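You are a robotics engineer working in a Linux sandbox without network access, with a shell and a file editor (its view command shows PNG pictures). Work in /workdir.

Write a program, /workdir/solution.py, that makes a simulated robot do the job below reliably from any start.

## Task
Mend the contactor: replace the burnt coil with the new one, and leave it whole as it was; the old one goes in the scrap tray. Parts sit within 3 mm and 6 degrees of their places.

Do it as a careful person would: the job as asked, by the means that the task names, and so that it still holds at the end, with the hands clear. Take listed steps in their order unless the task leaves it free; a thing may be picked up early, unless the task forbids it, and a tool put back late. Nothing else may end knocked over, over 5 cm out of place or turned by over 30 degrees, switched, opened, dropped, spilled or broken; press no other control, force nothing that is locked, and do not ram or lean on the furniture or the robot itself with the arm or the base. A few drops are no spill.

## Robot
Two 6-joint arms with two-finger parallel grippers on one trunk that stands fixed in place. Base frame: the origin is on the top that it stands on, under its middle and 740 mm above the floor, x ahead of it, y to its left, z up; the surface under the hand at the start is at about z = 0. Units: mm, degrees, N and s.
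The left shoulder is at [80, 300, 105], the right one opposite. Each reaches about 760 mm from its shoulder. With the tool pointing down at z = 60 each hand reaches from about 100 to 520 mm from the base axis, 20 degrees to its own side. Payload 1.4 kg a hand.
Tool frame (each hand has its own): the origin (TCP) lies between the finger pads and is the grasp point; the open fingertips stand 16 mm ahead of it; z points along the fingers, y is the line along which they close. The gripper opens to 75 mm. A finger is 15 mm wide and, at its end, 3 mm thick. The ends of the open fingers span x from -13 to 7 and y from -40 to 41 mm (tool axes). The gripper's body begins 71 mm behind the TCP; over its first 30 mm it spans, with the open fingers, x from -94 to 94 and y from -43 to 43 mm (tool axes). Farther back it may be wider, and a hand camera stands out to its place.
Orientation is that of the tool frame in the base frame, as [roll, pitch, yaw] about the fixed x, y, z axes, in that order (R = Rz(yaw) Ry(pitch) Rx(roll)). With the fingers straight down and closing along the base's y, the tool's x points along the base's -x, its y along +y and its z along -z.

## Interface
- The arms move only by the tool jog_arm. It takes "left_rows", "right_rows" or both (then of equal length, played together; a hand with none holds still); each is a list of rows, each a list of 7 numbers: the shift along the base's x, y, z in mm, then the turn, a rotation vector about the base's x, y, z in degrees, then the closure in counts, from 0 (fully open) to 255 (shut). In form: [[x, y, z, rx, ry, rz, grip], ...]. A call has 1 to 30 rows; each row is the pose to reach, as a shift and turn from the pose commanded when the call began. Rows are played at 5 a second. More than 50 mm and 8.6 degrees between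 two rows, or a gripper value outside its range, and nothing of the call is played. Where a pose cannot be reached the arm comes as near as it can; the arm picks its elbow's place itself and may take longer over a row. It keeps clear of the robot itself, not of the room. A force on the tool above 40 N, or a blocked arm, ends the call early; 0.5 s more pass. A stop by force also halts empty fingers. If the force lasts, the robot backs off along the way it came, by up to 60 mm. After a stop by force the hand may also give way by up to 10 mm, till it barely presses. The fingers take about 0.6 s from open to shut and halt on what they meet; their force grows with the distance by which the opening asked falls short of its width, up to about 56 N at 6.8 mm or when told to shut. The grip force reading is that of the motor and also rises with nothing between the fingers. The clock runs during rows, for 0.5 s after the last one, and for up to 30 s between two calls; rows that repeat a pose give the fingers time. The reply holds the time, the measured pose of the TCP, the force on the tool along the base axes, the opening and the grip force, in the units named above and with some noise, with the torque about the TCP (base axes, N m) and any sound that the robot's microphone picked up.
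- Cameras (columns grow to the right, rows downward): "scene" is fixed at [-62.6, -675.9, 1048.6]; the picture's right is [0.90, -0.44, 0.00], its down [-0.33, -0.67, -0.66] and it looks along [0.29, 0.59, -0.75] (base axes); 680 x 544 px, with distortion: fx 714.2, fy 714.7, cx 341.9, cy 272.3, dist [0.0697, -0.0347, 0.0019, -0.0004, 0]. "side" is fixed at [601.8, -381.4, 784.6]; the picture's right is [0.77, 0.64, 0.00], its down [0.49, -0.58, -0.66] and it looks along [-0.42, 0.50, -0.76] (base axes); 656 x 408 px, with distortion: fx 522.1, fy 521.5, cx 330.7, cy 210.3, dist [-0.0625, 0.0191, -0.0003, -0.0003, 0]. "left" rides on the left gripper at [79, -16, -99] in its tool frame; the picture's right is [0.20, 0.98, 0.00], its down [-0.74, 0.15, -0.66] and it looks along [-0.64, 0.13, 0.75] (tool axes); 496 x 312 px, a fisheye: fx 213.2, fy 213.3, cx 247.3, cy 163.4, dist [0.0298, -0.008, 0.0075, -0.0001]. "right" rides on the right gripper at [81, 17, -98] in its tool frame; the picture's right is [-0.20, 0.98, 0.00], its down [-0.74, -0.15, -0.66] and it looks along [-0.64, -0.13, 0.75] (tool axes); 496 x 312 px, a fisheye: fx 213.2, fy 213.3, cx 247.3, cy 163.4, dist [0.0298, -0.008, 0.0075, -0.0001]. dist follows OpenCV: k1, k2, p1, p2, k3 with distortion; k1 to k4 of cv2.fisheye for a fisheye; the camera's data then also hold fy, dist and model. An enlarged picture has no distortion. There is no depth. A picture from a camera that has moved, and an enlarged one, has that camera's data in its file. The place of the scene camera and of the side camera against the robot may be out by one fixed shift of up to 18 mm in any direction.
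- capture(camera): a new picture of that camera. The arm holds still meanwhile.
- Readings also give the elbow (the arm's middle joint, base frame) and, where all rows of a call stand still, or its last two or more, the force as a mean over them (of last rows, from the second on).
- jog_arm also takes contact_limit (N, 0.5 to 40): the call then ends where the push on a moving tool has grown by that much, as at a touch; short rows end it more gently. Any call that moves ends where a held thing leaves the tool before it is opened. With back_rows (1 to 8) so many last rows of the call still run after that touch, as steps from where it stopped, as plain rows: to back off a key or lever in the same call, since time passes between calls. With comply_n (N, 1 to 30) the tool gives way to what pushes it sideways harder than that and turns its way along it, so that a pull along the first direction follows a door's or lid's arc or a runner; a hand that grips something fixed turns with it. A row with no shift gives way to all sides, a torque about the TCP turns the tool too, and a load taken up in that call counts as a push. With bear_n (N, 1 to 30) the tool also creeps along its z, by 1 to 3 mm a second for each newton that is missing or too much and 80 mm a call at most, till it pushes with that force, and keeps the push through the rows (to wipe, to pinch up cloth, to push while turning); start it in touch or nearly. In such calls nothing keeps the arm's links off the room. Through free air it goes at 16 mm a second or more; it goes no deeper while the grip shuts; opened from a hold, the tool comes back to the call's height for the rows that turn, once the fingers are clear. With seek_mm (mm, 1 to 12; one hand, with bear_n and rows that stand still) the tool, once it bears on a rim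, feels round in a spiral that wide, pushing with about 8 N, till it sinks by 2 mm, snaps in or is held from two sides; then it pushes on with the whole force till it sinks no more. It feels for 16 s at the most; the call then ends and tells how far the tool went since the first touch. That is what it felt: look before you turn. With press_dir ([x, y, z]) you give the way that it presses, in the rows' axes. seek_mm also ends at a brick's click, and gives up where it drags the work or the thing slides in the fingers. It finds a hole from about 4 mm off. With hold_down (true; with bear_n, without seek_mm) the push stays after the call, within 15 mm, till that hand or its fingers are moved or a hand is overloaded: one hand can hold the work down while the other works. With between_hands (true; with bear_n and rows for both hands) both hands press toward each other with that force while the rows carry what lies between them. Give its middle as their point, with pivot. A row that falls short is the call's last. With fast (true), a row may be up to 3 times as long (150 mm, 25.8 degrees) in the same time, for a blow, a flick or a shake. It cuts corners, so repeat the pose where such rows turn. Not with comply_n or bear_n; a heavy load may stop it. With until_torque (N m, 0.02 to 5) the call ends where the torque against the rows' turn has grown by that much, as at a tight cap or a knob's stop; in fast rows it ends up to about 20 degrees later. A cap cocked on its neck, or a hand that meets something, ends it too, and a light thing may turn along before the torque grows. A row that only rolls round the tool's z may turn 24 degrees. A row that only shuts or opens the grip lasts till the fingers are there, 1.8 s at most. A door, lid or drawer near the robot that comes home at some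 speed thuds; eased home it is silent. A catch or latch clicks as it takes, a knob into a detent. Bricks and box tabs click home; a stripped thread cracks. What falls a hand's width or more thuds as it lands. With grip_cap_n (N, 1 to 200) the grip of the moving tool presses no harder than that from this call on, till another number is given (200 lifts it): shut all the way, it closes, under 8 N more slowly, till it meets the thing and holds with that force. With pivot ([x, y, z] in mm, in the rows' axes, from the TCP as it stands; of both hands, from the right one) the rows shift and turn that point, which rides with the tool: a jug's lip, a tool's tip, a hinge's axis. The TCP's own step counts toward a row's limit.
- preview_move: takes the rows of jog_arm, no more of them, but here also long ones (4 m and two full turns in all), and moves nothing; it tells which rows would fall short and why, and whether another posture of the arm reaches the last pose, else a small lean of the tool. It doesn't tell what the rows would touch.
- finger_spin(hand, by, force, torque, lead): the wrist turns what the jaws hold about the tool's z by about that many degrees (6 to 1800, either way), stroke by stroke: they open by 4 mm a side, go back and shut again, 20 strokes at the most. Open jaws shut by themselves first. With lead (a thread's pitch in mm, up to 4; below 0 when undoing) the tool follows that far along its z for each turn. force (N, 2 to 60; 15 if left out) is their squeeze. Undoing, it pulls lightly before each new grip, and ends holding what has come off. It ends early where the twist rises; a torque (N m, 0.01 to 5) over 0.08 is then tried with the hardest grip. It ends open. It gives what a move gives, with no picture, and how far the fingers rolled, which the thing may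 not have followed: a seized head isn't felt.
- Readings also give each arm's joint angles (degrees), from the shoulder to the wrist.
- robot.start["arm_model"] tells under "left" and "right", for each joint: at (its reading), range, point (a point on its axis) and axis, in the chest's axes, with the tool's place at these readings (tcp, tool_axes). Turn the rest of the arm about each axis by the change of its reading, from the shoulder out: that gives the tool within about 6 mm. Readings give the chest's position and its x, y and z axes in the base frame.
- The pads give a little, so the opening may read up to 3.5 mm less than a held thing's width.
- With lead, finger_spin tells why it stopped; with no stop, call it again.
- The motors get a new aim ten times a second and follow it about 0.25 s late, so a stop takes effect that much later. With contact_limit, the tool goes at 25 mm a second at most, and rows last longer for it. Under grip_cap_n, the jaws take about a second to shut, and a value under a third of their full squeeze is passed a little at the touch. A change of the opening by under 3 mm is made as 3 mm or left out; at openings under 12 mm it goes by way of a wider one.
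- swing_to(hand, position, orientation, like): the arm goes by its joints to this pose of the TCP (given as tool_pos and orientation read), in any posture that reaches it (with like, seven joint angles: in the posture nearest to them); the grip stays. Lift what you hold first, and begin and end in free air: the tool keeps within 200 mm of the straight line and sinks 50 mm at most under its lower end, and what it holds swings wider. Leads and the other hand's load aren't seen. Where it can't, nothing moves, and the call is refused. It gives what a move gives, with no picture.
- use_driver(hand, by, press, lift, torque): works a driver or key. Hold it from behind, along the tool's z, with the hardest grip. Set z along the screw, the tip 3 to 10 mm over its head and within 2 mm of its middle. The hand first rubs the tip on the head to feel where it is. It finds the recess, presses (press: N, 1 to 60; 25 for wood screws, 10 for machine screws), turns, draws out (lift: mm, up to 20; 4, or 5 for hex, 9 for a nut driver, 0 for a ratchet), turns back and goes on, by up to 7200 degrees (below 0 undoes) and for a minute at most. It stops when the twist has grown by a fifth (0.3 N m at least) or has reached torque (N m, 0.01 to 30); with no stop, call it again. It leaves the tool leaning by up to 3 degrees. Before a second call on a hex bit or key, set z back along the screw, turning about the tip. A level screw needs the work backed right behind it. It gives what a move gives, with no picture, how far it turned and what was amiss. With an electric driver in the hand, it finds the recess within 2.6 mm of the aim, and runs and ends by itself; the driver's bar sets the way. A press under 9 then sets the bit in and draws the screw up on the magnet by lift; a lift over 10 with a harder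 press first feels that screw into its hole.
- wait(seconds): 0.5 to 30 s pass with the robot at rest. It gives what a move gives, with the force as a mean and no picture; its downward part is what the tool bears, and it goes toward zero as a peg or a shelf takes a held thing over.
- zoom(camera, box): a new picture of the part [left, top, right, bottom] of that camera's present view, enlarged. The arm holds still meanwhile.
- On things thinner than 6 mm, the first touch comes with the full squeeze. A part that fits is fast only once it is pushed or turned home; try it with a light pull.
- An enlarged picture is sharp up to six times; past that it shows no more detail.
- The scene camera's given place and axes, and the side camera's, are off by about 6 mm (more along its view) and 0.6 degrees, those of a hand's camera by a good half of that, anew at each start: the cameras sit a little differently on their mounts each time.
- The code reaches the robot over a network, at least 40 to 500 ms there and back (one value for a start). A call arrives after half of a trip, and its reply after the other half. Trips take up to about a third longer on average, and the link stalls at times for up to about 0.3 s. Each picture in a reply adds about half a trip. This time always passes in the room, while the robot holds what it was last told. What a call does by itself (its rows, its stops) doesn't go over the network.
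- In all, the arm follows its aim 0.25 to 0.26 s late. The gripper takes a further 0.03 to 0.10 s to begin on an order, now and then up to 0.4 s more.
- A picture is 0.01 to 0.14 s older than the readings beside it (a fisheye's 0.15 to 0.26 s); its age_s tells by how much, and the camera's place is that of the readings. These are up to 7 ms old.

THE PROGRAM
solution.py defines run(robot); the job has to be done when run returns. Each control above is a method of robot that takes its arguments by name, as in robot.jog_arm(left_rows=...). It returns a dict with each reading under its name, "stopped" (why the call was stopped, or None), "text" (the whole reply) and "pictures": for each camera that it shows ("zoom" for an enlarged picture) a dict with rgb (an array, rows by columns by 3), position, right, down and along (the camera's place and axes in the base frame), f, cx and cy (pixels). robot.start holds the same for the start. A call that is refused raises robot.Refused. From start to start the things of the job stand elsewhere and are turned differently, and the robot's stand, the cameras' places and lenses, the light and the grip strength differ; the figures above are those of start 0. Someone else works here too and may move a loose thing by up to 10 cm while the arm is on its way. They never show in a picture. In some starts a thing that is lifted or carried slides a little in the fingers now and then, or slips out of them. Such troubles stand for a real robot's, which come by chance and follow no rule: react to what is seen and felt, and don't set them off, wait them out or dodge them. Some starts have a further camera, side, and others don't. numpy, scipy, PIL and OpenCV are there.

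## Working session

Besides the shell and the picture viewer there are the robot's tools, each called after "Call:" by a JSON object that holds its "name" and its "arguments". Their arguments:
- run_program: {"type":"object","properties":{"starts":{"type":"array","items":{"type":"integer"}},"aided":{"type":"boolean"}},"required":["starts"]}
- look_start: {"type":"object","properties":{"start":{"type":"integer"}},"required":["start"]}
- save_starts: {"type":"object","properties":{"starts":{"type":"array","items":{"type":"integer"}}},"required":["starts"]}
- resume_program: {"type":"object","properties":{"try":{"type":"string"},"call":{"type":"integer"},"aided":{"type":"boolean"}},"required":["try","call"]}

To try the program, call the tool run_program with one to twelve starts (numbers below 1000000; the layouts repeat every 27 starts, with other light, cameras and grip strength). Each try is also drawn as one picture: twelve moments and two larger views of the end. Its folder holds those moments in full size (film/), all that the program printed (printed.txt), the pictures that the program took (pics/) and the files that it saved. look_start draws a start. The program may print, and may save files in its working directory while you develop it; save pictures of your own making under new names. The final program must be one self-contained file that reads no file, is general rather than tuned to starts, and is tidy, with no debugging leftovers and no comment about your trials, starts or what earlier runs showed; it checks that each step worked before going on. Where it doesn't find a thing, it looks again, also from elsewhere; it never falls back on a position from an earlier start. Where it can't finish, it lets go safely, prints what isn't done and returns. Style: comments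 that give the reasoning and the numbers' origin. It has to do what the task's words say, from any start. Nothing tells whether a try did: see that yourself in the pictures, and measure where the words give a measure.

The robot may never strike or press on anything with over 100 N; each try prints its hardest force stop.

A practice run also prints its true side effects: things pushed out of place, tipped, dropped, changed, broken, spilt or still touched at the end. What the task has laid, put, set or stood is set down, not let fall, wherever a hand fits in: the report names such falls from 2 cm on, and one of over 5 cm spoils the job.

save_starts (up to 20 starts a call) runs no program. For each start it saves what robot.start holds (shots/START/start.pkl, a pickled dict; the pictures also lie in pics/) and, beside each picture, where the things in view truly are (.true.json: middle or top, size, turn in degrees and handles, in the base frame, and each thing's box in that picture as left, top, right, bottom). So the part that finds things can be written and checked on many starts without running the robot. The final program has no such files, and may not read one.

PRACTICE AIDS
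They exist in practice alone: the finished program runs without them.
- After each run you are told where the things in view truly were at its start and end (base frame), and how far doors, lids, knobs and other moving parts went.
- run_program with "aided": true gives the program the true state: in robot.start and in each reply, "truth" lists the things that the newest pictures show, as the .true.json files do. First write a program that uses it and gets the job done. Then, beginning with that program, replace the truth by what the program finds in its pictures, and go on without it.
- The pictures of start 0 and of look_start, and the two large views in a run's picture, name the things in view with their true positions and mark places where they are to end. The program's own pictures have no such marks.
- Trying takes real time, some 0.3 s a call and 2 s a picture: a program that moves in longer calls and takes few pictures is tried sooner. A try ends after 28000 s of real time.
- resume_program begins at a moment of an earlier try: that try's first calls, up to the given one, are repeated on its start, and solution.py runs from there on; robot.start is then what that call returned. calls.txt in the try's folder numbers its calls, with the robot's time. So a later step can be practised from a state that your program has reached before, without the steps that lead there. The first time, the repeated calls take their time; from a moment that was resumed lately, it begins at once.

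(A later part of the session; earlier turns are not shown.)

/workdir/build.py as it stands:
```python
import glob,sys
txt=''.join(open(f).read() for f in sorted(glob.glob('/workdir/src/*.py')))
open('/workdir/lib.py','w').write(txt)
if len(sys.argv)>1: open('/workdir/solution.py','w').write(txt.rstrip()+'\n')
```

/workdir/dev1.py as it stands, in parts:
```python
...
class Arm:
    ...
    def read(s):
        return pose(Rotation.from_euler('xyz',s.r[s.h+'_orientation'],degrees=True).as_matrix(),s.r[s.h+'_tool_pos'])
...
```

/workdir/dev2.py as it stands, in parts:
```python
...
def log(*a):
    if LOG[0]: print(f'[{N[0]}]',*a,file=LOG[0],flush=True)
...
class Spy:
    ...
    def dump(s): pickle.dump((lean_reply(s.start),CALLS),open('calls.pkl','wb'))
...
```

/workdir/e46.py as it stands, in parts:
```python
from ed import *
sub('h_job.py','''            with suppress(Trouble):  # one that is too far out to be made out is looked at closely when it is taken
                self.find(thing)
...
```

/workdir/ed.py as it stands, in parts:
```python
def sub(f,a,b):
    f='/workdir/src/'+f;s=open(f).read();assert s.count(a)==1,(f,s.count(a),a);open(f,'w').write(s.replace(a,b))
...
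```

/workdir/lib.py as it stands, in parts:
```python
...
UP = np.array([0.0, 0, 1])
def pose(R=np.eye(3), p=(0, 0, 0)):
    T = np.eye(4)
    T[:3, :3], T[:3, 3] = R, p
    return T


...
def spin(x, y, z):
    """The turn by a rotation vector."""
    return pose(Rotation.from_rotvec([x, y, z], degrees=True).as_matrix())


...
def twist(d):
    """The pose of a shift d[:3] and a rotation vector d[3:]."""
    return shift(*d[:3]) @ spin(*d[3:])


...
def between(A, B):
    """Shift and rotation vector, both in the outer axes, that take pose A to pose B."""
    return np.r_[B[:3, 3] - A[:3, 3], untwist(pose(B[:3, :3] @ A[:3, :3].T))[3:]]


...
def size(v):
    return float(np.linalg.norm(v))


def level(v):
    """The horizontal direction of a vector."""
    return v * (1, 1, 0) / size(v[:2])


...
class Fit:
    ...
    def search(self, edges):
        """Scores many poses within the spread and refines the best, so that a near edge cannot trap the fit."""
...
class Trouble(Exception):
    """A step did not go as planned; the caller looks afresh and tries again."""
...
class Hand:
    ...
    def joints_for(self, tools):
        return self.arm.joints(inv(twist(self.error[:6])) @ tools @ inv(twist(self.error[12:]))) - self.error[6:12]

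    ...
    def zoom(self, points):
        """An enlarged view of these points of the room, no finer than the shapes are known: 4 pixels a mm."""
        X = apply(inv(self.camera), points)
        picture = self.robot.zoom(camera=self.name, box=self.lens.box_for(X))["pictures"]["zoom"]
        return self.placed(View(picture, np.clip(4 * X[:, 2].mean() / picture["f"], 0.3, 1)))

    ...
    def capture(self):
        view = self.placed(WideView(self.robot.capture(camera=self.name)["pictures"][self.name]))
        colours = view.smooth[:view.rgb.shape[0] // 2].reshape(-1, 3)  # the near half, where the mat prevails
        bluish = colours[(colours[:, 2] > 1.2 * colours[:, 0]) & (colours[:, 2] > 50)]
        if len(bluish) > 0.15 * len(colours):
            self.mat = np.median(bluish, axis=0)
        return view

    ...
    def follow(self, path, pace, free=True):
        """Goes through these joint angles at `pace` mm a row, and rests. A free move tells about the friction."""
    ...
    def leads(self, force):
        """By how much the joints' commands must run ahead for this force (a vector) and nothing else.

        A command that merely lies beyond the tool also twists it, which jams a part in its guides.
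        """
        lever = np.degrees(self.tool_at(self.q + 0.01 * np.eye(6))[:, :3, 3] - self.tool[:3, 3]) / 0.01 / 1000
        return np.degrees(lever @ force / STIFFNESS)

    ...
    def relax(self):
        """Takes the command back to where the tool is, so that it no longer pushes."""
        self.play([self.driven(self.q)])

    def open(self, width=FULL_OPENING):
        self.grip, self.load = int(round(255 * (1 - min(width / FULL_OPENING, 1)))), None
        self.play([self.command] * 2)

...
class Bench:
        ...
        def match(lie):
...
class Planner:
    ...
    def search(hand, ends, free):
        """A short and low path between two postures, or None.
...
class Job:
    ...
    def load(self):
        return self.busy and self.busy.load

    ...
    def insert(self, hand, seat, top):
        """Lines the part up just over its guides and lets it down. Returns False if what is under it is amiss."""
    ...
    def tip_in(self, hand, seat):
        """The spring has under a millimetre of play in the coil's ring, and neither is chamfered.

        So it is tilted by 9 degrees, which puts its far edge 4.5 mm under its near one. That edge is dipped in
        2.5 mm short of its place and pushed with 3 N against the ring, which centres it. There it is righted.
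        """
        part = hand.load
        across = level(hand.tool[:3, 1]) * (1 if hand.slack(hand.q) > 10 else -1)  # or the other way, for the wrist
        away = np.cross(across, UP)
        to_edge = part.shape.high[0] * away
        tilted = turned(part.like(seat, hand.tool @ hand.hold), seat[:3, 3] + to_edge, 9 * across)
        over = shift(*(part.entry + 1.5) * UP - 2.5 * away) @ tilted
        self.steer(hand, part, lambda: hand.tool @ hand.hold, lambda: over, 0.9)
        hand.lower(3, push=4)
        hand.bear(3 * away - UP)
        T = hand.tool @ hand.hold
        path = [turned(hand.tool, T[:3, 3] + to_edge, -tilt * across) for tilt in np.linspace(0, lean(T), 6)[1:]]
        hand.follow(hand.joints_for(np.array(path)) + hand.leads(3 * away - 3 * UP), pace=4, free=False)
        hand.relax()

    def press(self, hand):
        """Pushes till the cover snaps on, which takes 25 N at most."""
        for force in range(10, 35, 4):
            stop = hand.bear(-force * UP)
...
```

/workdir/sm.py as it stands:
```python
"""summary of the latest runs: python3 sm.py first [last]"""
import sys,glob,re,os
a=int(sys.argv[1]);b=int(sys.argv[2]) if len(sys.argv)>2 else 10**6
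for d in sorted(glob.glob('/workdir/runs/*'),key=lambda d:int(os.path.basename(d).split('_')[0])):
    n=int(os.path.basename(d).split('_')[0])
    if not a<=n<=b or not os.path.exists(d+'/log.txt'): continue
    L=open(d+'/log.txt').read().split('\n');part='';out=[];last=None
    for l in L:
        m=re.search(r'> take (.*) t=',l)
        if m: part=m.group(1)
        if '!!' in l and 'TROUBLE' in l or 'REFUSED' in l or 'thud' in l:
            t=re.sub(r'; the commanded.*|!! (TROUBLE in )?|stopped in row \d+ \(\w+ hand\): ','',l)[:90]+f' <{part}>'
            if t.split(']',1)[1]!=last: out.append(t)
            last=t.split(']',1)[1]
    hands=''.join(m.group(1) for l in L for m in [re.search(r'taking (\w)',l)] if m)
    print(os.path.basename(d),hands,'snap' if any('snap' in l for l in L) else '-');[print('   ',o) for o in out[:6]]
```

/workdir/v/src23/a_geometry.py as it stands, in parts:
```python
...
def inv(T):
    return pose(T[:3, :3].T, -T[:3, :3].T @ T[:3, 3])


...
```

View /workdir/v/a.png

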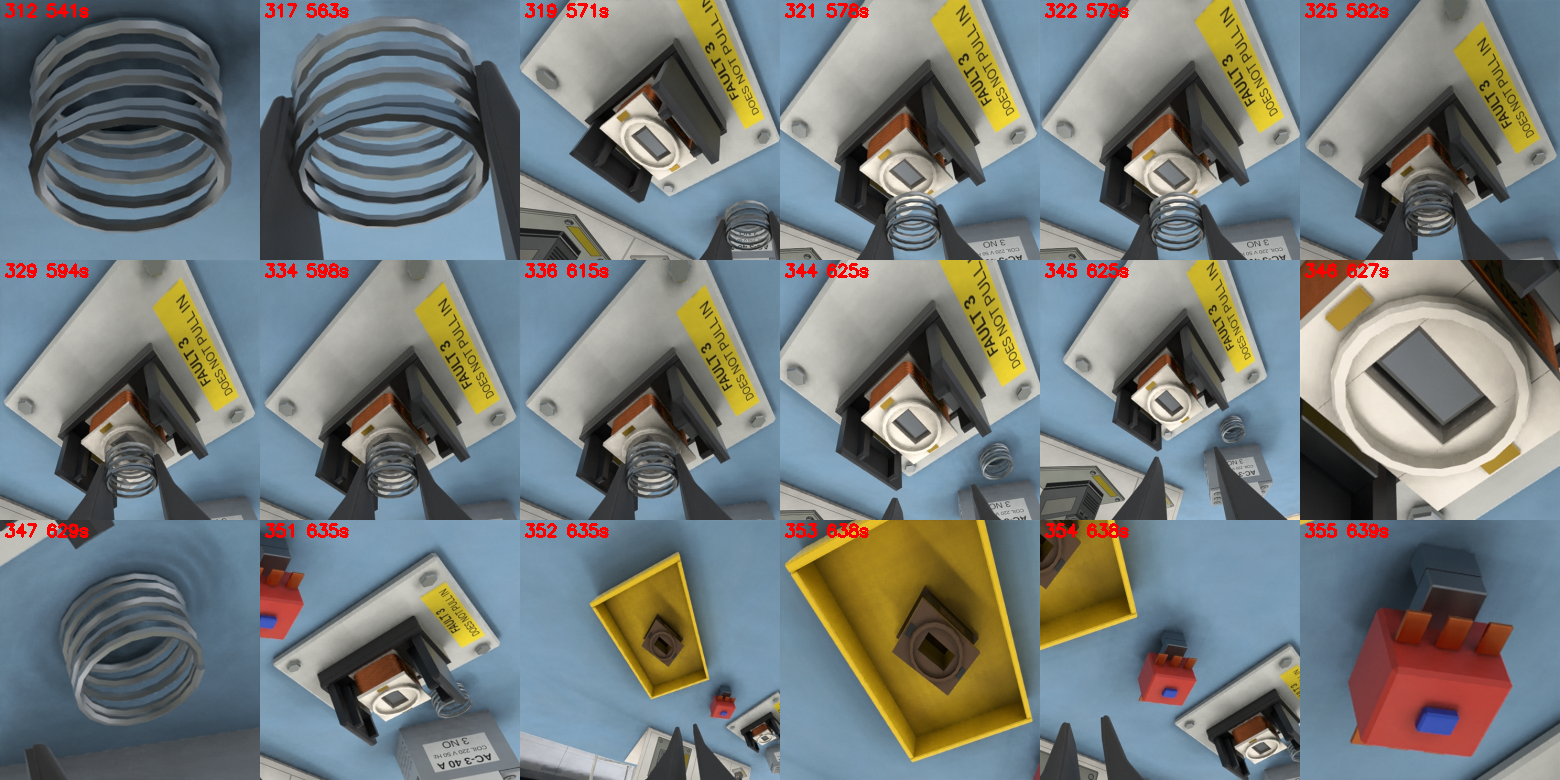

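```bash
cd /workdir && python3 - <<'EOF'
import glob,os
d='runs/047_start50'
calls=[l.split() for l in open(d+'/calls.txt') if l[0].isdigit()]
pc=[c for c in calls if c[3] in('zoom','capture')]
files=[os.path.basename(f) for f in sorted(glob.glob(d+'/pics/*.png'),key=lambda f:int(os.path.basename(f).split('_')[0])) if '/000_' not in f]
print(len(pc),len(files))
for c,f in zip(pc,files):
    if 325<=int(f.split('_')[0])<=347: print(f,c)
for c in calls[300:325]: print(' '.join(c))
EOF
sed -n 1,200p dev2.py
```

```text
244 244
325_zoom.png ['286', '493.1', 's', 'zoom']
329_zoom.png ['290', '497.7', 's', 'zoom']
334_zoom.png ['294', '502.6', 's', 'zoom']
336_zoom.png ['296', '504.4', 's', 'zoom']
344_zoom.png ['304', '516.2', 's', 'zoom']
345_zoom.png ['305', '517.3', 's', 'zoom']
346_zoom.png ['306', '517.6', 's', 'zoom']
347_zoom.png ['307', '523.3', 's', 'zoom']
301 512.4 s jog_arm
302 513.6 s jog_arm
303 516.2 s jog_arm
304 516.2 s zoom
305 517.3 s zoom
306 517.6 s zoom
307 523.3 s zoom
308 537.1 s jog_arm
309 539.9 s jog_arm
310 540.0 s zoom
311 540.3 s zoom
312 540.8 s zoom
313 541.1 s zoom
314 541.8 s zoom
315 544.9 s zoom
316 562.5 s zoom
317 562.8 s zoom
318 563.9 s zoom
319 571.4 s jog_arm
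320 572.5 s jog_arm
321 578.1 s jog_arm
322 579.3 s jog_arm
323 579.4 s zoom
324 579.7 s capture
325 582.3 s jog_arm
import sys,pickle,time,os,glob;sys.path.insert(0,'/workdir')
import lib
from lib import *
from dv import draw,mont,load,plot
np.set_printoptions(precision=2,suppress=True,linewidth=220)
LIMIT=[1000,2000];LOG=[None];N=[0];CALLS=[];FITS=[];T0=[0]
def log(*a):
    if LOG[0]: print(f'[{N[0]}]',*a,file=LOG[0],flush=True)
NAMES={id(getattr(lib,n)):n for n in 'BASE COVER CARRIER NEW_COIL OLD_COIL SPRING TRAY WHOLE'.split()}
def lean_reply(r):
    r=dict(r);r['pictures']={k:{a:b for a,b in p.items() if a!='rgb'} for k,p in r.get('pictures',{}).items()};return r
class Spy:
    def __init__(s,rb):
        s.rb,s.start,s.Refused=rb,rb.start,rb.Refused;LOG[0]=open('log.txt','w');s.t0=time.time()
    def __getattr__(s,name):
        f=getattr(s.rb,name)
        def g(**k):
            if N[0]>LIMIT[0] or time.time()-s.t0>LIMIT[1]: raise End()
            try: r=f(**k)
            except s.Refused as e: log('!! REFUSED',name,e,str(k)[:300]);raise
            N[0]+=1;CALLS.append((name,k,lean_reply(r)));T0[0]=r.get('time',T0[0])
            extra=[l for l in r['text'].split('\n') if 'sound' in l or 'hear' in l]
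            if r['stopped'] or extra: log(f'!! {name}',r['stopped'],extra)
            return r
        return g
    def dump(s): pickle.dump((lean_reply(s.start),CALLS),open('calls.pkl','wb'))
class End(BaseException): pass
class Replay:
    class Refused(Exception): pass
    def __init__(s,d,until=10**9,out=None):
        s.start,s.calls=pickle.load(open(d+'/calls.pkl','rb'));s.until=until;N[0]=0;LOG[0]=out;FITS.clear()
        rd=lambda f:cv2.imread(f)[:,:,::-1].copy()
        for c,p in s.start['pictures'].items(): p['rgb']=rd(f'{d}/pics/000_{c}.png')
        s.files=[f for f in sorted(glob.glob(d+'/pics/*.png'),key=lambda f:int(os.path.basename(f).split('_')[0])) if '/000_' not in f];s.rd=rd
    def __getattr__(s,name):
        def g(**k):
            if N[0]>=min(len(s.calls),s.until) or s.calls[N[0]][0]!=name: raise End()
            r=lean_reply(s.calls[N[0]][2]);N[0]+=1
            for p in r['pictures'].values(): p['rgb']=s.rd(s.files.pop(0))
            return r
        return g
KEEP=[False]
_fit=Fit.__init__
def fit(self,view,shape,guess,spread,others=(),about=np.eye(4),wide=1):
    _fit(self,view,shape,guess,spread,others,about,wide)
    n=NAMES.get(id(shape),'fingers')
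    log(f'    fit {n} q={self.quality:.2f} n={self.count} f={view.f:.0f} d={untwist(inv(guess)@self.T).round(1)}')
    if KEEP[0]: FITS.append(dict(call=N[0],name=n,view=view,shape=shape,guess=guess,T=self.T,q=self.quality,spread=spread,about=about,wide=wide,others=others))
Fit.__init__=fit
def show(f,scale=1,guess=False):
    im=draw(f['view'],[(f['shape'],f['guess' if guess else 'T'])],scale,f['others'])
    cv2.putText(im,f"{f['call']} {f['name']} {f['q']:.2f}",(4,16),0,.55,(0,0,255),2);return im
def chartpic(b,name=None):
    im=np.zeros(b.bare.shape+(3,),np.uint8);im[b.bare]=(180,120,60)
    for t in b.standing():
        m=t.distance(CELLS+(0,0,max(2,t.T[2,3]+1)))<0
        im[m]=im[m]//2+np.array((0,0,120) if t.name=='something' else (0,120,0),np.uint8)
    im=cv2.resize(im[::-1,::-1],None,fx=2,fy=2,interpolation=cv2.INTER_NEAREST)
    if name: cv2.imwrite(name,im)
    return im
def wrap(cls,name,after=None):
    f=getattr(cls,name)
    def g(self,*a,**k):
        d=' '.join(getattr(x,'name',x) if hasattr(x,'name') or isinstance(x,str) else '' for x in a)
        if not after: log(f'> {name} {d} t={T0[0]}')
        try: r=f(self,*a,**k)
        except Trouble as e:
            if not getattr(e,'seen',0): e.seen=1;log(f'!! TROUBLE in {name}: {e}')
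            raise
        if after: log(after(self,r,*a,**k))
        return r
    setattr(cls,name,g)
for n in 'way_round shove take put find insert set_down press recover survey steer unload pick_out tip_in'.split(): wrap(Job,n)
def _st(h,r,goal,pace=0,free=0): return f'  straight {h.name[0]} to {goal[:3,3].round(1)} short {r.round(1)} F {h.force} w {h.width}'
wrap(Hand,'straight',_st);wrap(Hand,'nudge',lambda h,r,g,p:f'  nudge z {g[2,3]:.1f} short {between(h.tool,g).round(1)} F {h.force} fr {h.friction[:,1:3].ravel().round(1)}')
wrap(Hand,'lower',lambda h,r,most,push=0:f'  lower {most:.1f} held={r} z {(h.tool@h.hold)[2,3]:.1f} F {h.force}')
wrap(Hand,'bear',lambda h,r,f:f'  bear {f.round(1)} z {h.tool[2,3]:.1f} lean {lean(h.tool@h.hold):.1f} F {h.force} M {h.reply[h.name+"_ft_torque"]}')
wrap(Hand,'feel_round',lambda h,r:f'  feel z {(h.tool@h.hold)[2,3]:.1f}')
wrap(Hand,'shut',lambda h,r,f:f'  shut w {h.width}')
wrap(Planner,'shoving',lambda p,r,part:r and f'  shoving {r[0].name} q={r[0].joints_for(r[1]).round()} at {r[1][:3,3].round()} rise {r[2]} by {r[3][:3,3].round()}')
wrap(Planner,'taking',lambda p,r,moves:r and f'  taking {r[1].name} {r[0].name} q={r[1].joints_for(r[0].T@r[2]).round()} grasp={untwist(r[2]@spin(0,180,0)).round()} w={r[3]} {tuple(map(int,r[4]))}')
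wrap(Planner,'leaving',lambda p,r,h,place:f'  leaving {r[0]} {untwist(r[1]).round()} q={h.joints_for(r[1]@inv(h.hold)).round()} hold={untwist(inv(h.hold)@spin(0,180,0)).round(1)}')
wrap(Planner,'route',lambda p,r,h,q:f'  route {h.name} n={len(r)} top={h.tool_at(r)[:,2,3].max():.0f}')
_is=Job.is_in
def is_in(self,part,place):
    r=_is(self,part,place)
    if place=='seat' and part.known and N[0]!=getattr(part,'ln',0) and not setattr(part,'ln',N[0]) and size(part.T[:2,3]-self.bench.base.T[:2,3])<20: log(f'  in seat {part.name} {r}',untwist(inv(part.like(self.bench.seat(part),part.T))@part.T).round(1))
    return r
Job.is_in=is_in
_gb=lib.gap_between
def gb(*a):
    r=_gb(*a);log(f'    gap {r[0]:.2f} {r[1]:.2f}');return r
lib.gap_between=gb
wrap(Hand,'rise',lambda h,r,z:f'  rise to {z:.1f} got {h.tool[2,3]:.1f} slack {h.slack(h.q):.1f}')
wrap(Planner,'lacking',lambda p,r,h:f'  lacking {r}')
wrap(Job,'carry',lambda j,r,h,q:f'  carry {r}')

_cr=Bench.coil_reversed
def cr(self,hand):
    z=hand.zoom;keep=[]
    hand.zoom=lambda p:keep.append(z(p)) or keep[0]
    r=_cr(self,hand);del hand.zoom
    view=keep[0];T=inv(view.T)@self.new.T;facing=-T[:3,2]@T[:3,3]/size(T[:3,3])
    X=apply(T,[(x,y,28*(facing>0)) for x in (-2,0,2) for y in (-20.3,20.3)])
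    scene=hand.in_front()+[(shape,inv(view.T)@place) for shape,place in self.scene(but=self.new)]
    uv=view.pixels(X[trace(scene,X/X[:,2:])[0]>X[:,2]])
    red,_,blue=view.smooth[tuple(np.rint(uv[view.inside(uv)]).astype(int).T[::-1])].T
    log(f'  reversed {r} facing {facing:.2f} ratio {(blue/(red+1)).round(2)}');return r
Bench.coil_reversed=cr
wrap(Hand,'pull_out',lambda h,r,z:f'  pull_out {r}')
```

```bash
cd /workdir && sed -n 294,305p runs/047_start50/calls.txt; for r in 046_start227 046_start233; do n=$(grep "> tip_in" runs/$r/log.txt | head -1 | sed 's/^\[\([0-9]*\)\].*/\1/'); awk -F'[][]' -v n=$n '$2>=n && $2<=n+22' runs/$r/log.txt | grep -v "fit \|gap" | cut -c1-150; sed -n "$((n+5)),$((n+22))p" runs/$r/calls.txt | tr '\n' ';'; echo; done
```

```text
294 502.6 s zoom
295 504.3 s jog_arm
296 504.4 s zoom
297 505.7 s jog_arm
298 506.5 s jog_arm
299 507.4 s jog_arm
300 511.6 s jog_arm
301 512.4 s jog_arm
302 513.6 s jog_arm
303 516.2 s jog_arm
304 516.2 s zoom
305 517.3 s zoom
[226] > tip_in right  t=484.7
[226] > steer right spring    t=484.7
[228]   straight r to [290.6 -23.4  77.5] short [-0.6  0.1 -0.5 -0.1  0.1 -0.3] F [ 0.3  0.3 -0.4] w 29.1
[229]   nudge z 77.5 short [-0.5 -0.1 -0.2 -0.1  0.1  0. ] F [ 1.   0.2 -0.9] fr [-0.9 -0.5  0.6  0.5]
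[233]   lower 3.0 held=False z 50.4 F [3.3 2.4 0.8]
[234]   bear [ 2.1  2.2 -1. ] z 72.8 lean 8.6 F [-2.6 -3.6 -0.9] M [0.03, 0.0, 0.01]
[238]   rise to 100.2 got 99.7 slack 32.4
[239]   in seat new coil True [ 0.5  0.6  0.  -0.3  0.1  0.1]
[239]   in seat spring True [ 1.7  1.4 -0.6 -0.2 -0.3 -0. ]
[239] > take carrier seat t=507.6
[239]   taking right carrier q=[ 30.  10. 114.  55.  88.  -0.] grasp=[-4.  0. 37.  0. -0.  0.] w=40 (45, 15, 60)
[239]   route right n=17 top=102
[243]   straight r to [ 281.5 -168.9   81.6] short [-1.1  0.4 -0.6  0.   0.2 -0.1] F [-0.7  0.2 -1.1] w 60.1
[244]   straight r to [ 281.5 -168.9   38.6] short [-0.9 -0.6 -1.3 -0.1  0.4 -0.1] F [-0.7 -1.2  0.4] w 60.1
[244] > steer right carrier    t=520.6
[246]   nudge z 36.4 short [-0.3  0.2 -0.6 -0.1  0.3  0.1] F [-1.   0.5 -0.7] fr [-0.9 -0.4  0.6  0.5]
[248]   shut w 39.7
231 493.6 s jog_arm;232 495.0 s jog_arm;233 496.3 s jog_arm;234 497.6 s jog_arm;235 501.9 s jog_arm;236 503.1 s jog_arm;237 504.6 s jog_arm;238 507.6 s jog_arm;239 508.0 s zoom;240 513.5 s jog_arm;241 515.1 s jog_arm;242 515.5 s zoom;243 517.5 s jog_arm;244 520.6 s jog_arm;245 521.0 s zoom;246 523.0 s jog_arm;247 523.4 s zoom;248 526.0 s jog_arm;
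[222] > tip_in right  t=417.0
[222] > steer right spring    t=417.0
[224]   straight r to [350.8 -26.9  75.9] short [ 0.4  0.9 -1.3 -0.2 -0.  -0.3] F [-0.2 -0.4  0.2] w 29.1
[225]   nudge z 75.9 short [-0.2 -0.2  0.3 -0.3 -0.1  0.2] F [-1.2 -0.7 -0.4] fr [-0.8 -0.6  0.7  0.2]
[229]   nudge z 75.8 short [-0.2 -0.  -0.3 -0.6 -0.2 -0. ] F [0.7 0.1 0.3] fr [-0.8 -0.6  0.7  0.2]
[232]   nudge z 76.0 short [-0.8  0.1 -0.3 -0.8 -0.3  0.4] F [ 0.4 -0.4 -1.3] fr [-0.8 -0.6  0.7  0.2]
[236]   nudge z 75.9 short [-0.1 -0.2 -0.2 -0.6 -0.2  0.1] F [-0.5 -0.5 -0.2] fr [-0.8 -0.6  0.7  0.2]
[240]   lower 3.0 held=False z 49.7 F [-3.4 -2.4 -0.9]
[241]   bear [ 1.3  2.7 -1. ] z 70.5 lean 8.4 F [-0.1 -0.3  0.7] M [-0.01, -0.01, -0.02]
227 424.4 s jog_arm;228 425.9 s jog_arm;229 427.3 s jog_arm;230 427.4 s zoom;231 429.3 s jog_arm;232 430.7 s jog_arm;233 430.9 s zoom;234 432.8 s jog_arm;235 434.2 s jog_arm;236 435.6 s jog_arm;237 435.7 s zoom;238 437.2 s jog_arm;239 438.2 s jog_arm;240 439.8 s jog_arm;241 440.8 s jog_arm;242 444.8 s jog_arm;243 446.1 s jog_arm;244 447.4 s jog_arm;
```

```bash
cd /workdir && cat runs/047_start50/pics/336_zoom.json | head -c 700; cat > solution.py <<'EOF'
def run(robot):
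    print(robot.start['text'][:900])
    box=[200,130,300,230]
    robot.zoom(camera='left',box=box);robot.capture(camera='scene')
    for g in (145,130,110,85):
        r=robot.jog_arm(left_rows=[[0,0,0,0,0,0,g]]*2);print(g,r['left_grip_width'],r['left_contact_force'],r['left_tool_pos'],r['stopped'],[l for l in r['text'].split('\n') if 'sound' in l])
        robot.zoom(camera='left',box=box)
EOF
```

```text
{"position": [295.4, -90.4, 165.8], "right": [-0.793, 0.6066, 0.0572], "down": [0.4318, 0.4934, 0.7551], "along": [0.4298, 0.6235, -0.6531], "f": 431.3, "cx": 253.4, "cy": 439.8, "age_s": 0.181}
```

Call:
{"name": "resume_program", "arguments": {"try": "047_start50", "call": 301}}

```text
start 50: the program ran to its end; ended at 518 s after 10 calls; force stops 0; side effects: repair spring is still touched; picture: runs/048_start50/film.png
truly, at the start (base frame, mm): new coil middle [275.0, 223.0, 16.0], turned 53.0 degrees; contactor cover middle [350.0, -20.0, 69.0], turned -90.0 degrees; scrap tray top [356.0, -321.0, 3.0], turned -119.0 degrees; scrap tray middle [356.0, -321.0, 18.0], turned -119.0 degrees; green coil middle [200.0, -480.0, 25.0], turned 9.0 degrees; leaflet middle [606.0, -16.0, 133.0], turned -84.0 degrees
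truly, at the end (base frame, mm): new coil middle [351.0, -19.0, 36.0], turned 90.0 degrees; return spring middle [356.0, -6.0, 64.0], turned -84.0 degrees; contact carrier middle [367.0, -164.0, 25.0], turned -60.0 degrees; contactor cover middle [366.0, 150.0, 45.0], turned -120.0 degrees; burnt coil middle [352.0, -320.0, 20.0], turned -89.0 degrees; scrap tray top [356.0, -321.0, 3.0], turned -119.0 degrees; leaflet middle [606.0, -16.0, 133.0], turned -84.0 degrees; scrap tray middle [356.0, -321.0, 18.0], turned -119.0 degrees
time: 512.4
left_tool_pos: [122.3, 449.0, 164.5]
left_orientation: [179.8, 2.5, -110.0]
left_contact_force: [-0.7, -0.7, -0.1]
left_ft_torque: [0.01, -0.02, -0.01]
left_grip_width: 65.5
left_grip_force: 0.1
left_joint angles: [-67.6, -16.0, 0.0, 108.8, 84.7, 90.3, 2.4]
left_elbow: [40.0, 251.0, 359.1]
right_tool_pos: [354.6, -1.4, 77.5]
right_orientation: [179.2, 20.5, -114.9]
right_contact_force: [0.6, 1.3, 2.2]
right_ft_torque: [-0.03, 0.02, -0.07]
right_grip_width: 28.8
right_grip_force: 16.3
right_joint angles: [44.3, 24.5, 0.0, 85.3, 51.2, 82.1, -19.7]
right_elbow: [152.9, -209.9, 345.0]
right joints allow a turn about the tool's z of: [140.0, -100.0]
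chest position: [0.0, 0.2, 105.0]
chest axes: [[1.0, 0.0, 0.0], [0.0, 1.0, 0.0], [0.0, 0.0, 1.0]]
145 32.4 [-0.8, 0.3, 0.2] [122.3, 449.0, 164.5] None []
130 36.4 [-0.6, -1.3, -0.5] [122.4, 449.0, 164.5] None []
110 42.5 [-0.2, -0.3, -1.0] [122.4, 448.9, 164.5] None []
85 50.4 [0.0, -1.2, 0.1] [122.4, 448.9, 164.5] None []
```

```bash
cd /workdir && cp v/final47.py solution.py && python3 -c "import solution" && cat > t98.py <<'EOF'
"""how far the held spring's foot goes between the last look and the release, by the readings"""
import glob,pickle,re,os
from lib import *
out=[]
for d in sorted(glob.glob('runs/0[34]*')):
    if not os.path.exists(d+'/calls.pkl') or not os.path.exists(d+'/log.txt'): continue
    L=open(d+'/log.txt').read().split('\n')
    if not any('> tip_in' in l for l in L): continue
    s,c=pickle.load(open(d+'/calls.pkl','rb'));hold=None;state=0
    for i,l in enumerate(L):
        m=re.search(r'leaving seat .*hold=\[(.*)\]',l)
        if m: hold=inv(twist(np.array(m.group(1).split(),float))@spin(0,180,0))
        m=re.search(r'> tip_in (\w+)',l)
        if m: name=m.group(1);state=1
        m=re.match(r'\[(\d+)\]   bear \[(.*?)\]',l)
        if m and state:
            state=0;n=int(m.group(1));f=np.array(m.group(2).split(),float);away=level(f)
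            k=max(j for j in range(n) if c[j][0]=='zoom')
            k=max(j for j in range(k) if c[j][0]=='jog_arm')
            if n+1>=len(c) or c[n+1][0]!='jog_arm': continue
            P=lambda j:pose(Rotation.from_euler('xyz',c[j][2][name+'_orientation'],degrees=True).as_matrix(),c[j][2][name+'_tool_pos'])@hold
            e=lambda j:P(j)[:3,3]-P(k)[:3,3]
            seat=[x for x in L[i:i+40] if 'in seat spring' in x][:1]
            out.append((d[5:],e(n-2)[2],e(n-1)@away,e(n+1)@away,e(n+1)@np.cross(UP,away),e(n+1)[2],seat[0].split('spring')[1] if seat else '-'))
a=np.array([o[1:6] for o in out]);print(len(a),'sunk, along after bear, along at end, across, z');print(np.percentile(a,[0,5,50,95,100],axis=0).round(1))
for o in out:
    if 'True' not in o[6] or abs(o[3]-np.median(a[:,2]))>2.2 or abs(o[4])>2.5: print(o[0],np.round(o[1:6],1),o[6])
EOF
python3 t98.py
```

```text
178 sunk, along after bear, along at end, across, z
[[ -7.    0.7   1.3  -3.3 -10.8]
 [ -5.5   3.7   3.8  -1.6  -9.2]
 [ -4.    4.9   5.   -0.2  -6.5]
 [ -2.6   8.6  16.7   1.2  -2.4]
 [ -0.2  13.7  19.3   2.4   1.7]]
031_start35 [-5.5  4.6  4.4  1.2 -9.2] -
032_start60 [-3.2  7.   7.8  1.1 -5.4]  True [-0.6  1.3  0.3 -2.   0.5  0. ]
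032_start61 [-4.   4.9  5.2 -0.1 -5.3]  False [ 2.2 -2.1 -0.5 -2.3 -0.6  0. ]
032_start61 [-5.   7.1  7.1 -1.  -6.5]  False [ 2.8 -1.8 -0.2 -3.1 -0.8  0. ]
032_start61 [-3.   9.5 10.1 -0.6 -4.7]  False [ 0.6 -1.   2.2 -2.2 -7.3 -0. ]
032_start61 [-0.3  1.4  1.3 -0.5 -1.3]  False [ 1.4 -0.8  1.9 -0.5 -0.3  0. ]
032_start61 [-4.3 11.2 16.6 -0.2 -6.1]  False [12.2 -7.4 -0.9 -0.8  0.4  0. ]
032_start61 [-2.6  8.6 18.3 -1.8 -4.7]  False [14.5 -0.3  0.3 -1.1  2.2  0. ]
032_start61 [-3.  10.4 19.   0.2 -4.4]  False [14.9 -0.3  0.2 -0.2  1.2  0. ]
032_start61 [-3.6  6.4  6.4  0.  -4.1]  False [ 3.  -1.7 -0.  -0.9 -1.5  0. ]
032_start61 [-3.3  5.8  6.2  0.6 -5.1]  False [ 2.8 -1.4  0.3 -1.3 -2.   0. ]
032_start61 [-3.4  6.9  6.8  0.6 -5.1]  False [ 2.7 -1.9 -0.5 -2.5 -1.9  0. ]
032_start68 [-6.7  5.6  5.9 -0.8 -8.6]  False [ 1.7 -1.5 -3.   0.1 -0.1  0. ]
032_start68 [-2.8 10.9 17.  -1.1 -6.3]  False [13.   5.2 -0.3 -0.7  1.9 -0. ]
032_start68 [-7.   5.   4.7  0.1 -8.9]  False [ 1.1 -0.4 -2.6  0.2  1.3  0. ]
034_start14 [-3.9  6.6  2.7 -0.6  1.7]  True [ 0.5 -0.2  1.1 -0.5 -0.1  0. ]
034_start70 [-2.6  3.8 19.3  2.4 -1.7]  False [15.2  7.8  3.  -2.7  3.   0. ]
034_start70 [-0.5 13.7 17.4  1.7 -3.3]  False [11.3  6.9  3.1 -1.2  1.3 -0. ]
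040_start142 [-2.6  8.9 17.1  1.  -1.4]  False [12.1 -5.6  3.2 -1.1  0.6 -0. ]
041_start149 [-3.9  5.1  2.   0.2  1.3]  True [ 0.4 -0.   1.4 -0.4  0.   0. ]
041_start150 [-0.2 12.3 17.9 -3.3 -0.9]  False [ 10.5 -10.9   3.2   1.1   2.2  -0. ]
043_start176 [-3.  12.4 18.  -3.3 -3.4]  False [ 11.  -10.3   3.   -0.7   0.5   0. ]
043_start176 [-3.5  6.7  2.2  0.8 -0.7]  True [ 1.5  0.6  0.1 -0.1 -0.4  0. ]
043_start181 [-3.2  5.3  5.8 -1.2 -6.4]  False [ 1.8 -1.8  1.9 -5.5 -3.3  0. ]
044_start195 [-5.   4.7 15.8 -0.1 -2.6]  False [10.1  6.9  3.3 -1.3  0.5  0. ]
044_start198 [-3.4  4.9  5.2 -0.9 -4.9]  False [ 2.2  1.8 -0.7 -0.4 -0.9  0. ]
044_start204 [-4.8  5.   5.5  0.7 -6.8]  False [ 1.8  1.9 -0.9 -0.1 -0.3 -0. ]
046_start230 [-2.3 11.  17.2 -3.1 -2.5]  False [ 10.9 -10.5   2.8   0.1   0.8  -0. ]
```

```bash
cd /workdir && cat > e48.py <<'EOF'
from ed import *
sub('h_job.py','''        hand.follow(hand.joints_for(np.array(path)) + hand.leads(3 * away - 3 * UP), pace=4, free=False)
        hand.relax()
''','''        hand.follow(hand.joints_for(np.array(path)) + hand.leads(3 * away - 3 * UP), pace=4, free=False)
        hand.relax()
        # Stopped by the ring, the soft arm reads about 3 mm too far; with nothing in the way, that push takes it 15.
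        if size(between(seat, hand.tool @ hand.hold)[:2]) > 9:
            raise Trouble("the spring has slid over the ring")
''')
EOF
python3 e48.py; python3 build.py; awk 'length>120' src/*.py; cp lib.py v/lib49.py
cat > solution.py <<'EOF'
import sys;sys.path.insert(0,'/workdir')
from dev2 import *
def run(robot):
    spy=Spy(robot);tip=Job.tip_in;lower=Hand.lower;n=[0]
    def t(self,hand,seat):
        n[0]+=1
        if n[0]<=1:
            log('!! DRILL no dip');Hand.lower=lambda *a,**k:False
        try: return tip(self,hand,seat)
        finally: Hand.lower=lower
    Job.tip_in=t
    try: Job(spy).run()
    except End: print('CUT by the dev watchdog')
    finally: Job.tip_in=tip;spy.dump();log('real',time.time()-spy.t0,'cpu',time.process_time())
EOF
```

```text
(no output)
```

Call:
{"name": "run_program", "arguments": {"starts": [77,74,75,76,78,79]}}

```text
start 77: the program ran to its end; ended at 795 s after 423 calls; force stops 0; side effects: none; picture: runs/049_start77/film.png
truly, at the start (base frame, mm): new coil middle [275.0, 223.0, 16.0], turned 53.0 degrees; contactor cover middle [350.0, -20.0, 69.0], turned -90.0 degrees; scrap tray top [356.0, -321.0, 3.0], turned -119.0 degrees; scrap tray middle [356.0, -321.0, 18.0], turned -119.0 degrees; green coil middle [200.0, -480.0, 25.0], turned 9.0 degrees; leaflet middle [606.0, -16.0, 133.0], turned -84.0 degrees
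truly, at the end (base frame, mm): new coil middle [351.0, -19.0, 36.0], turned 90.0 degrees; return spring middle [351.0, -20.0, 58.0], turned -120.0 degrees; contact carrier middle [349.0, -19.0, 79.0], turned -90.0 degrees; contactor cover middle [350.0, -20.0, 69.0], turned -90.0 degrees; burnt coil middle [353.0, -321.0, 20.0], turned -89.0 degrees; scrap tray top [356.0, -321.0, 3.0], turned -119.0 degrees; green coil middle [200.0, -480.0, 25.0], turned 9.0 degrees; scrap tray middle [356.0, -321.0, 18.0], turned -119.0 degrees
The contactor is mended, and the burnt coil is in the scrap tray.

start 74: the program ran to its end; ended at 682 s after 389 calls; force stops 0; side effects: none; picture: runs/049_start74/film.png
truly, at the start (base frame, mm): new coil middle [383.0, 132.0, 16.0], turned 51.0 degrees; contactor cover middle [350.0, 30.0, 69.0], turned -90.0 degrees; scrap tray top [270.0, -194.0, 3.0], turned -78.0 degrees; scrap tray middle [270.0, -194.0, 18.0], turned -78.0 degrees; green coil middle [200.0, -430.0, 25.0], turned 9.0 degrees; leaflet middle [617.0, -7.0, 133.0], turned -85.0 degrees
truly, at the end (base frame, mm): new coil middle [351.0, 29.0, 36.0], turned 90.0 degrees; return spring middle [351.0, 30.0, 58.0], turned -139.0 degrees; contactor cover middle [350.0, 30.0, 69.0], turned -90.0 degrees; burnt coil middle [270.0, -191.0, 20.0], turned -151.0 degrees; scrap tray top [270.0, -194.0, 3.0], turned -78.0 degrees; green coil middle [200.0, -430.0, 25.0], turned 9.0 degrees; scrap tray middle [270.0, -194.0, 18.0], turned -78.0 degrees
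The contactor is mended, and the burnt coil is in the scrap tray.

start 75: the program ran to its end; ended at 825 s after 460 calls; force stops 0; side effects: none; picture: runs/049_start75/film.png
truly, at the start (base frame, mm): new coil middle [428.0, 186.0, 16.0], turned -110.0 degrees; contactor cover middle [350.0, 80.0, 69.0], turned -90.0 degrees; scrap tray top [330.0, -239.0, 3.0], turned -90.0 degrees; scrap tray middle [330.0, -239.0, 18.0], turned -90.0 degrees; green coil middle [200.0, -380.0, 25.0], turned 9.0 degrees; leaflet middle [614.0, 51.0, 133.0], turned -84.0 degrees
truly, at the end (base frame, mm): new coil middle [351.0, 81.0, 36.0], turned -90.0 degrees; return spring middle [351.0, 81.0, 58.0], turned -93.0 degrees; contact carrier middle [350.0, 81.0, 79.0], turned -90.0 degrees; contactor cover middle [350.0, 80.0, 69.0], turned -90.0 degrees; burnt coil middle [328.0, -238.0, 20.0], turned 1.0 degrees; scrap tray top [330.0, -239.0, 3.0], turned -90.0 degrees; green coil middle [200.0, -380.0, 25.0], turned 9.0 degrees; scrap tray middle [330.0, -239.0, 18.0], turned -90.0 degrees
The contactor is mended, and the burnt coil is in the scrap tray.

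start 76: the program ran to its end; ended at 578 s after 367 calls; force stops 0; side effects: none; picture: runs/049_start76/film.png
truly, at the start (base frame, mm): new coil middle [241.0, 107.0, 16.0], turned 104.0 degrees; contactor cover middle [300.0, -70.0, 69.0], turned -90.0 degrees; scrap tray top [409.0, -377.0, 3.0], turned -84.0 degrees; scrap tray middle [409.0, -377.0, 18.0], turned -84.0 degrees; leaflet middle [572.0, -55.0, 133.0], turned -94.0 degrees; green coil middle [150.0, -530.0, 25.0], turned 9.0 degrees
truly, at the end (base frame, mm): new coil middle [301.0, -69.0, 36.0], turned 90.0 degrees; contactor cover middle [300.0, -70.0, 69.0], turned -90.0 degrees; burnt coil middle [408.0, -375.0, 20.0], turned -91.0 degrees; scrap tray top [409.0, -377.0, 3.0], turned -84.0 degrees; green coil middle [150.0, -530.0, 25.0], turned 9.0 degrees; scrap tray middle [409.0, -377.0, 18.0], turned -84.0 degrees
The contactor is mended, and the burnt coil is in the scrap tray.

start 78: the program ran to its end; ended at 602 s after 389 calls; force stops 0; side effects: none; picture: runs/049_start78/film.png
truly, at the start (base frame, mm): new coil middle [454.0, -63.0, 16.0], turned 157.0 degrees; contactor cover middle [350.0, -70.0, 69.0], turned -90.0 degrees; scrap tray top [413.0, -218.0, 3.0], turned -95.0 degrees; scrap tray middle [413.0, -218.0, 18.0], turned -95.0 degrees; green coil middle [200.0, -530.0, 25.0], turned 9.0 degrees; leaflet middle [627.0, -64.0, 133.0], turned -90.0 degrees
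truly, at the end (base frame, mm): new coil middle [351.0, -69.0, 36.0], turned 90.0 degrees; contactor cover middle [350.0, -70.0, 69.0], turned -90.0 degrees; burnt coil middle [412.0, -218.0, 20.0], turned -63.0 degrees; scrap tray top [413.0, -218.0, 3.0], turned -95.0 degrees; green coil middle [200.0, -530.0, 25.0], turned 9.0 degrees; scrap tray middle [413.0, -218.0, 18.0], turned -95.0 degrees
The contactor is mended, and the burnt coil is in the scrap tray.

start 79: the program ran to its end; ended at 649 s after 377 calls; force stops 0; side effects: none; picture: runs/049_start79/film.png
truly, at the start (base frame, mm): new coil middle [393.0, 140.0, 16.0], turned -146.0 degrees; contactor cover middle [300.0, -20.0, 69.0], turned -90.0 degrees; scrap tray top [391.0, -304.0, 3.0], turned -98.0 degrees; scrap tray middle [391.0, -304.0, 18.0], turned -98.0 degrees; leaflet middle [550.0, 21.0, 133.0], turned -91.0 degrees; green coil middle [150.0, -480.0, 25.0], turned 9.0 degrees
truly, at the end (base frame, mm): new coil middle [301.0, -21.0, 36.0], turned -90.0 degrees; return spring middle [301.0, -20.0, 58.0], turned -124.0 degrees; contact carrier middle [299.0, -20.0, 79.0], turned -90.0 degrees; contactor cover middle [300.0, -20.0, 69.0], turned -90.0 degrees; burnt coil middle [388.0, -305.0, 20.0], turned -95.0 degrees; scrap tray top [391.0, -304.0, 3.0], turned -98.0 degrees; green coil middle [150.0, -480.0, 25.0], turned 9.0 degrees; scrap tray middle [391.0, -304.0, 18.0], turned -98.0 degrees
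The contactor is mended, and the burnt coil is in the scrap tray.
```

```bash
cd /workdir; python3 build.py x && python3 -c "import solution" && cp solution.py v/final49.py; python3 sm.py 49; for s in 74 75 76 77 78 79; do echo == $s; grep -n "DRILL\|slid over\|> tip_in\|in seat spring\|leaving seat.* 48\." runs/049_start$s/log.txt | cut -c1-150 | head -12; done
```

```text
049_start78 rrrrrrrrr snap
    [276] tip_in: the spring has slid over the ring <spring seat>
049_start75 lllrllllll snap
    [221] carry: the held thing left the tool <new coil seat>
    [296] tip_in: the spring has slid over the ring <spring seat>
049_start74 lrllllrl snap
    [244] tip_in: the spring has slid over the ring <spring seat>
049_start79 rrlrllrr snap
    [251] tip_in: the spring has slid over the ring <spring seat>
049_start77 lrrrrlrrrl snap
    [287] tip_in: the spring has slid over the ring <spring seat>
049_start76 rrrrrrrrr snap
    [235] tip_in: the spring has slid over the ring <spring seat>
== 74
130:[110]   in seat spring True [ 0.  0.  0.  0.  0. -0.]
372:[233]   leaving seat [359.  31.  48.   0.   0.   1.] q=[43. 19. 92. 49. 89. 11.] hold=[ -4.5   2.8  21.7  -4.6 -14.3 -34.7]
381:[237] !! DRILL no dip
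382:[237] > tip_in left  t=442.0
393:[244] !! TROUBLE in tip_in: the spring has slid over the ring
399:[246]   leaving seat [359.  31.  48.   0.   0. -44.] q=[ 42.  21.  91.  53.  78. -33.] hold=[ -3.7   2.4  21.1  -4.2 -14.3 -34.1]
411:[252] > tip_in left  t=467.4
442:[269]   in seat spring True [ 1.7 -0.2  0.1  0.1  0.   0. ]
467:[290]   in seat spring True [ 1.7 -0.2  0.1  0.1  0.   0. ]
508:[324]   in seat spring True [ 1.7 -0.2  0.1  0.1  0.   0. ]
531:[343]   in seat spring True [ 1.7 -0.2  0.1  0.1  0.   0. ]
595:[388]   in seat spring True [ 1.7 -0.2  0.1  0.1  0.   0. ]
== 75
151:[133]   in seat spring True [ 0.  0.  0.  0.  0. -0.]
443:[282]   leaving seat [368.  78.  48.   0.   0.  -0.] q=[38. 15. 99. 49. 92.  7.] hold=[ -4.7   2.7  22.6  -3.9 -14.1 -33.9]
456:[287] !! DRILL no dip
457:[287] > tip_in left  t=545.4
468:[296] !! TROUBLE in tip_in: the spring has slid over the ring
474:[298]   leaving seat [368.  78.  48.   0.   0. -45.] q=[ 38.  16.  98.  53.  81. -36.] hold=[ -4.    2.3  22.   -3.8 -14.3 -32.9]
482:[300] > tip_in left  t=570.5
494:[309] !! TROUBLE in tip_in: the spring has slid over the ring
576:[343]   leaving seat [368.  78.  48.   0.   0.  -0.] q=[37. 19. 93. 59. 96. 39.] hold=[-5.2 -0.2 23.4 -0.  -8.7 -0.4]
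589:[349] > tip_in left  t=650.4
616:[363]   in seat spring True [ 1.5  1.1 -0.1  0.1  0.3  0. ]
636:[376]   in seat spring True [ 1.5  1.1 -0.1  0.1  0.3  0. ]
== 76
133:[106]   in seat spring True [ 0. -0.  0.  0.  0.  0.]
268:[181]   leaving seat [309. -72.  20.   0.   0.   1.] q=[ 44.  11. 110.  48. 104.  41.] hold=[ -6.1  -0.2  24.8  -0.2 -19.6   0.4]
354:[222]   leaving seat [309. -72.  48.   0.   0.   1.] q=[ 41.  12. 104.  54.  88.  -6.] hold=[ -3.7  -4.1  21.6   5.9 -13.9  47.1]
364:[226] !! DRILL no dip
365:[226] > tip_in right  t=382.7
380:[235] !! TROUBLE in tip_in: the spring has slid over the ring
386:[237]   leaving seat [309. -72.  48.   0.   0.  31.] q=[ 41.  13. 102.  58.  80. -36.] hold=[ -3.5  -3.8  21.4   6.4 -14.   47.6]
394:[239] > tip_in right  t=402.2
425:[255]   in seat spring False [ 1.9  1.8 -0.8 -0.3 -0.2  0. ]
484:[268]   leaving seat [309. -72.  48.   0.   0.   1.] q=[42. 18. 96. 63. 89. -1.] hold=[-4.  -3.4 23.7  3.2 -8.  42.3]
496:[271] > tip_in right  t=448.4
527:[285]   in seat spring True [ 1.5  1.3 -0.6  0.  -0.3  0. ]
== 77
134:[109]   in seat spring True [0. 0. 0. 0. 0. 0.]
323:[219]   leaving seat [338. -23.  20.   0.   0. 179.] q=[ 51.  33.  79.  55. 104.  48.] hold=[  5.   -0.   23.   22.9   1.1 178.5]
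424:[269]   leaving seat [338. -23.  48.   0.   0.  -1.] q=[ 44.  24.  87.  52.  84. -18.] hold=[ -1.7  -3.   20.8   7.5 -13.6  60.6]
438:[276] !! DRILL no dip
439:[276] > tip_in right  t=542.4
454:[287] !! TROUBLE in tip_in: the spring has slid over the ring
522:[315]   leaving seat [338. -23.  48.   0.   0. -31.] q=[45. 23. 88. 52. 93. 16.] hold=[ -2.8  -4.1  22.5   6.9 -13.9  56.1]
531:[319] > tip_in right  t=619.6
558:[333]   in seat spring True [ 1.   0.9  0.4 -0.3 -0.5 -0. ]
576:[344]   in seat spring True [ 1.   0.9  0.4 -0.3 -0.5 -0. ]
614:[374]   in seat spring True [ 1.   0.9  0.4 -0.3 -0.5 -0. ]
636:[390]   in seat spring True [ 1.   0.9  0.4 -0.3 -0.5 -0. ]
== 78
136:[110]   in seat spring True [-0.  0.  0.  0.  0.  0.]
417:[252]   leaving seat [346. -64.  48.   0.   0.   3.] q=[40. 19. 94. 52. 94.  5.] hold=[ -4.6  -2.6  22.6   4.1 -14.1  29.8]
431:[258] !! DRILL no dip
432:[258] > tip_in right  t=414.2
451:[276] !! TROUBLE in tip_in: the spring has slid over the ring
457:[278]   leaving seat [346. -64.  48.   0.   0.  33.] q=[ 39.  19.  94.  54.  85. -26.] hold=[ -3.9  -2.3  22.    4.6 -14.2  31.2]
469:[282] > tip_in right  t=447.5
500:[300]   in seat spring True [ 2.2  0.9 -0.8  0.2  0.5 -0. ]
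520:[313]   in seat spring True [ 2.2  0.9 -0.8  0.2  0.5 -0. ]
554:[339]   in seat spring True [ 2.2  0.9 -0.8  0.2  0.5 -0. ]
576:[353]   in seat spring True [ 2.2  0.9 -0.8  0.2  0.5 -0. ]
624:[388]   in seat spring True [ 2.2  0.9 -0.8  0.2  0.5 -0. ]
== 79
135:[113]   in seat spring True [ 0. -0.  0.  0.  0.  0.]
366:[239]   leaving seat [300. -13.  48.   0.   0.   5.] q=[53. 23. 88. 54. 94. 23.] hold=[ -4.5   2.7  21.6  -3.9 -14.6 -34.6]
375:[243] !! DRILL no dip
376:[243] > tip_in left  t=446.9
387:[251] !! TROUBLE in tip_in: the spring has slid over the ring
393:[253]   leaving seat [300. -13.  48.   0.   0. -25.] q=[53. 23. 89. 53. 87. -6.] hold=[ -3.8   2.3  21.   -3.9 -14.7 -33.9]
405:[258] > tip_in left  t=470.4
444:[283]   in seat spring True [ 1.9 -0.3  0.2 -0.  -0.2 -0. ]
465:[297]   in seat spring True [ 1.9 -0.3  0.2 -0.  -0.2 -0. ]
502:[331]   in seat spring True [ 1.9 -0.3  0.2 -0.  -0.2 -0. ]
523:[345]   in seat spring True [ 1.9 -0.3  0.2 -0.  -0.2 -0. ]
565:[376]   in seat spring True [ 1.9 -0.3  0.2 -0.  -0.2 -0. ]
```

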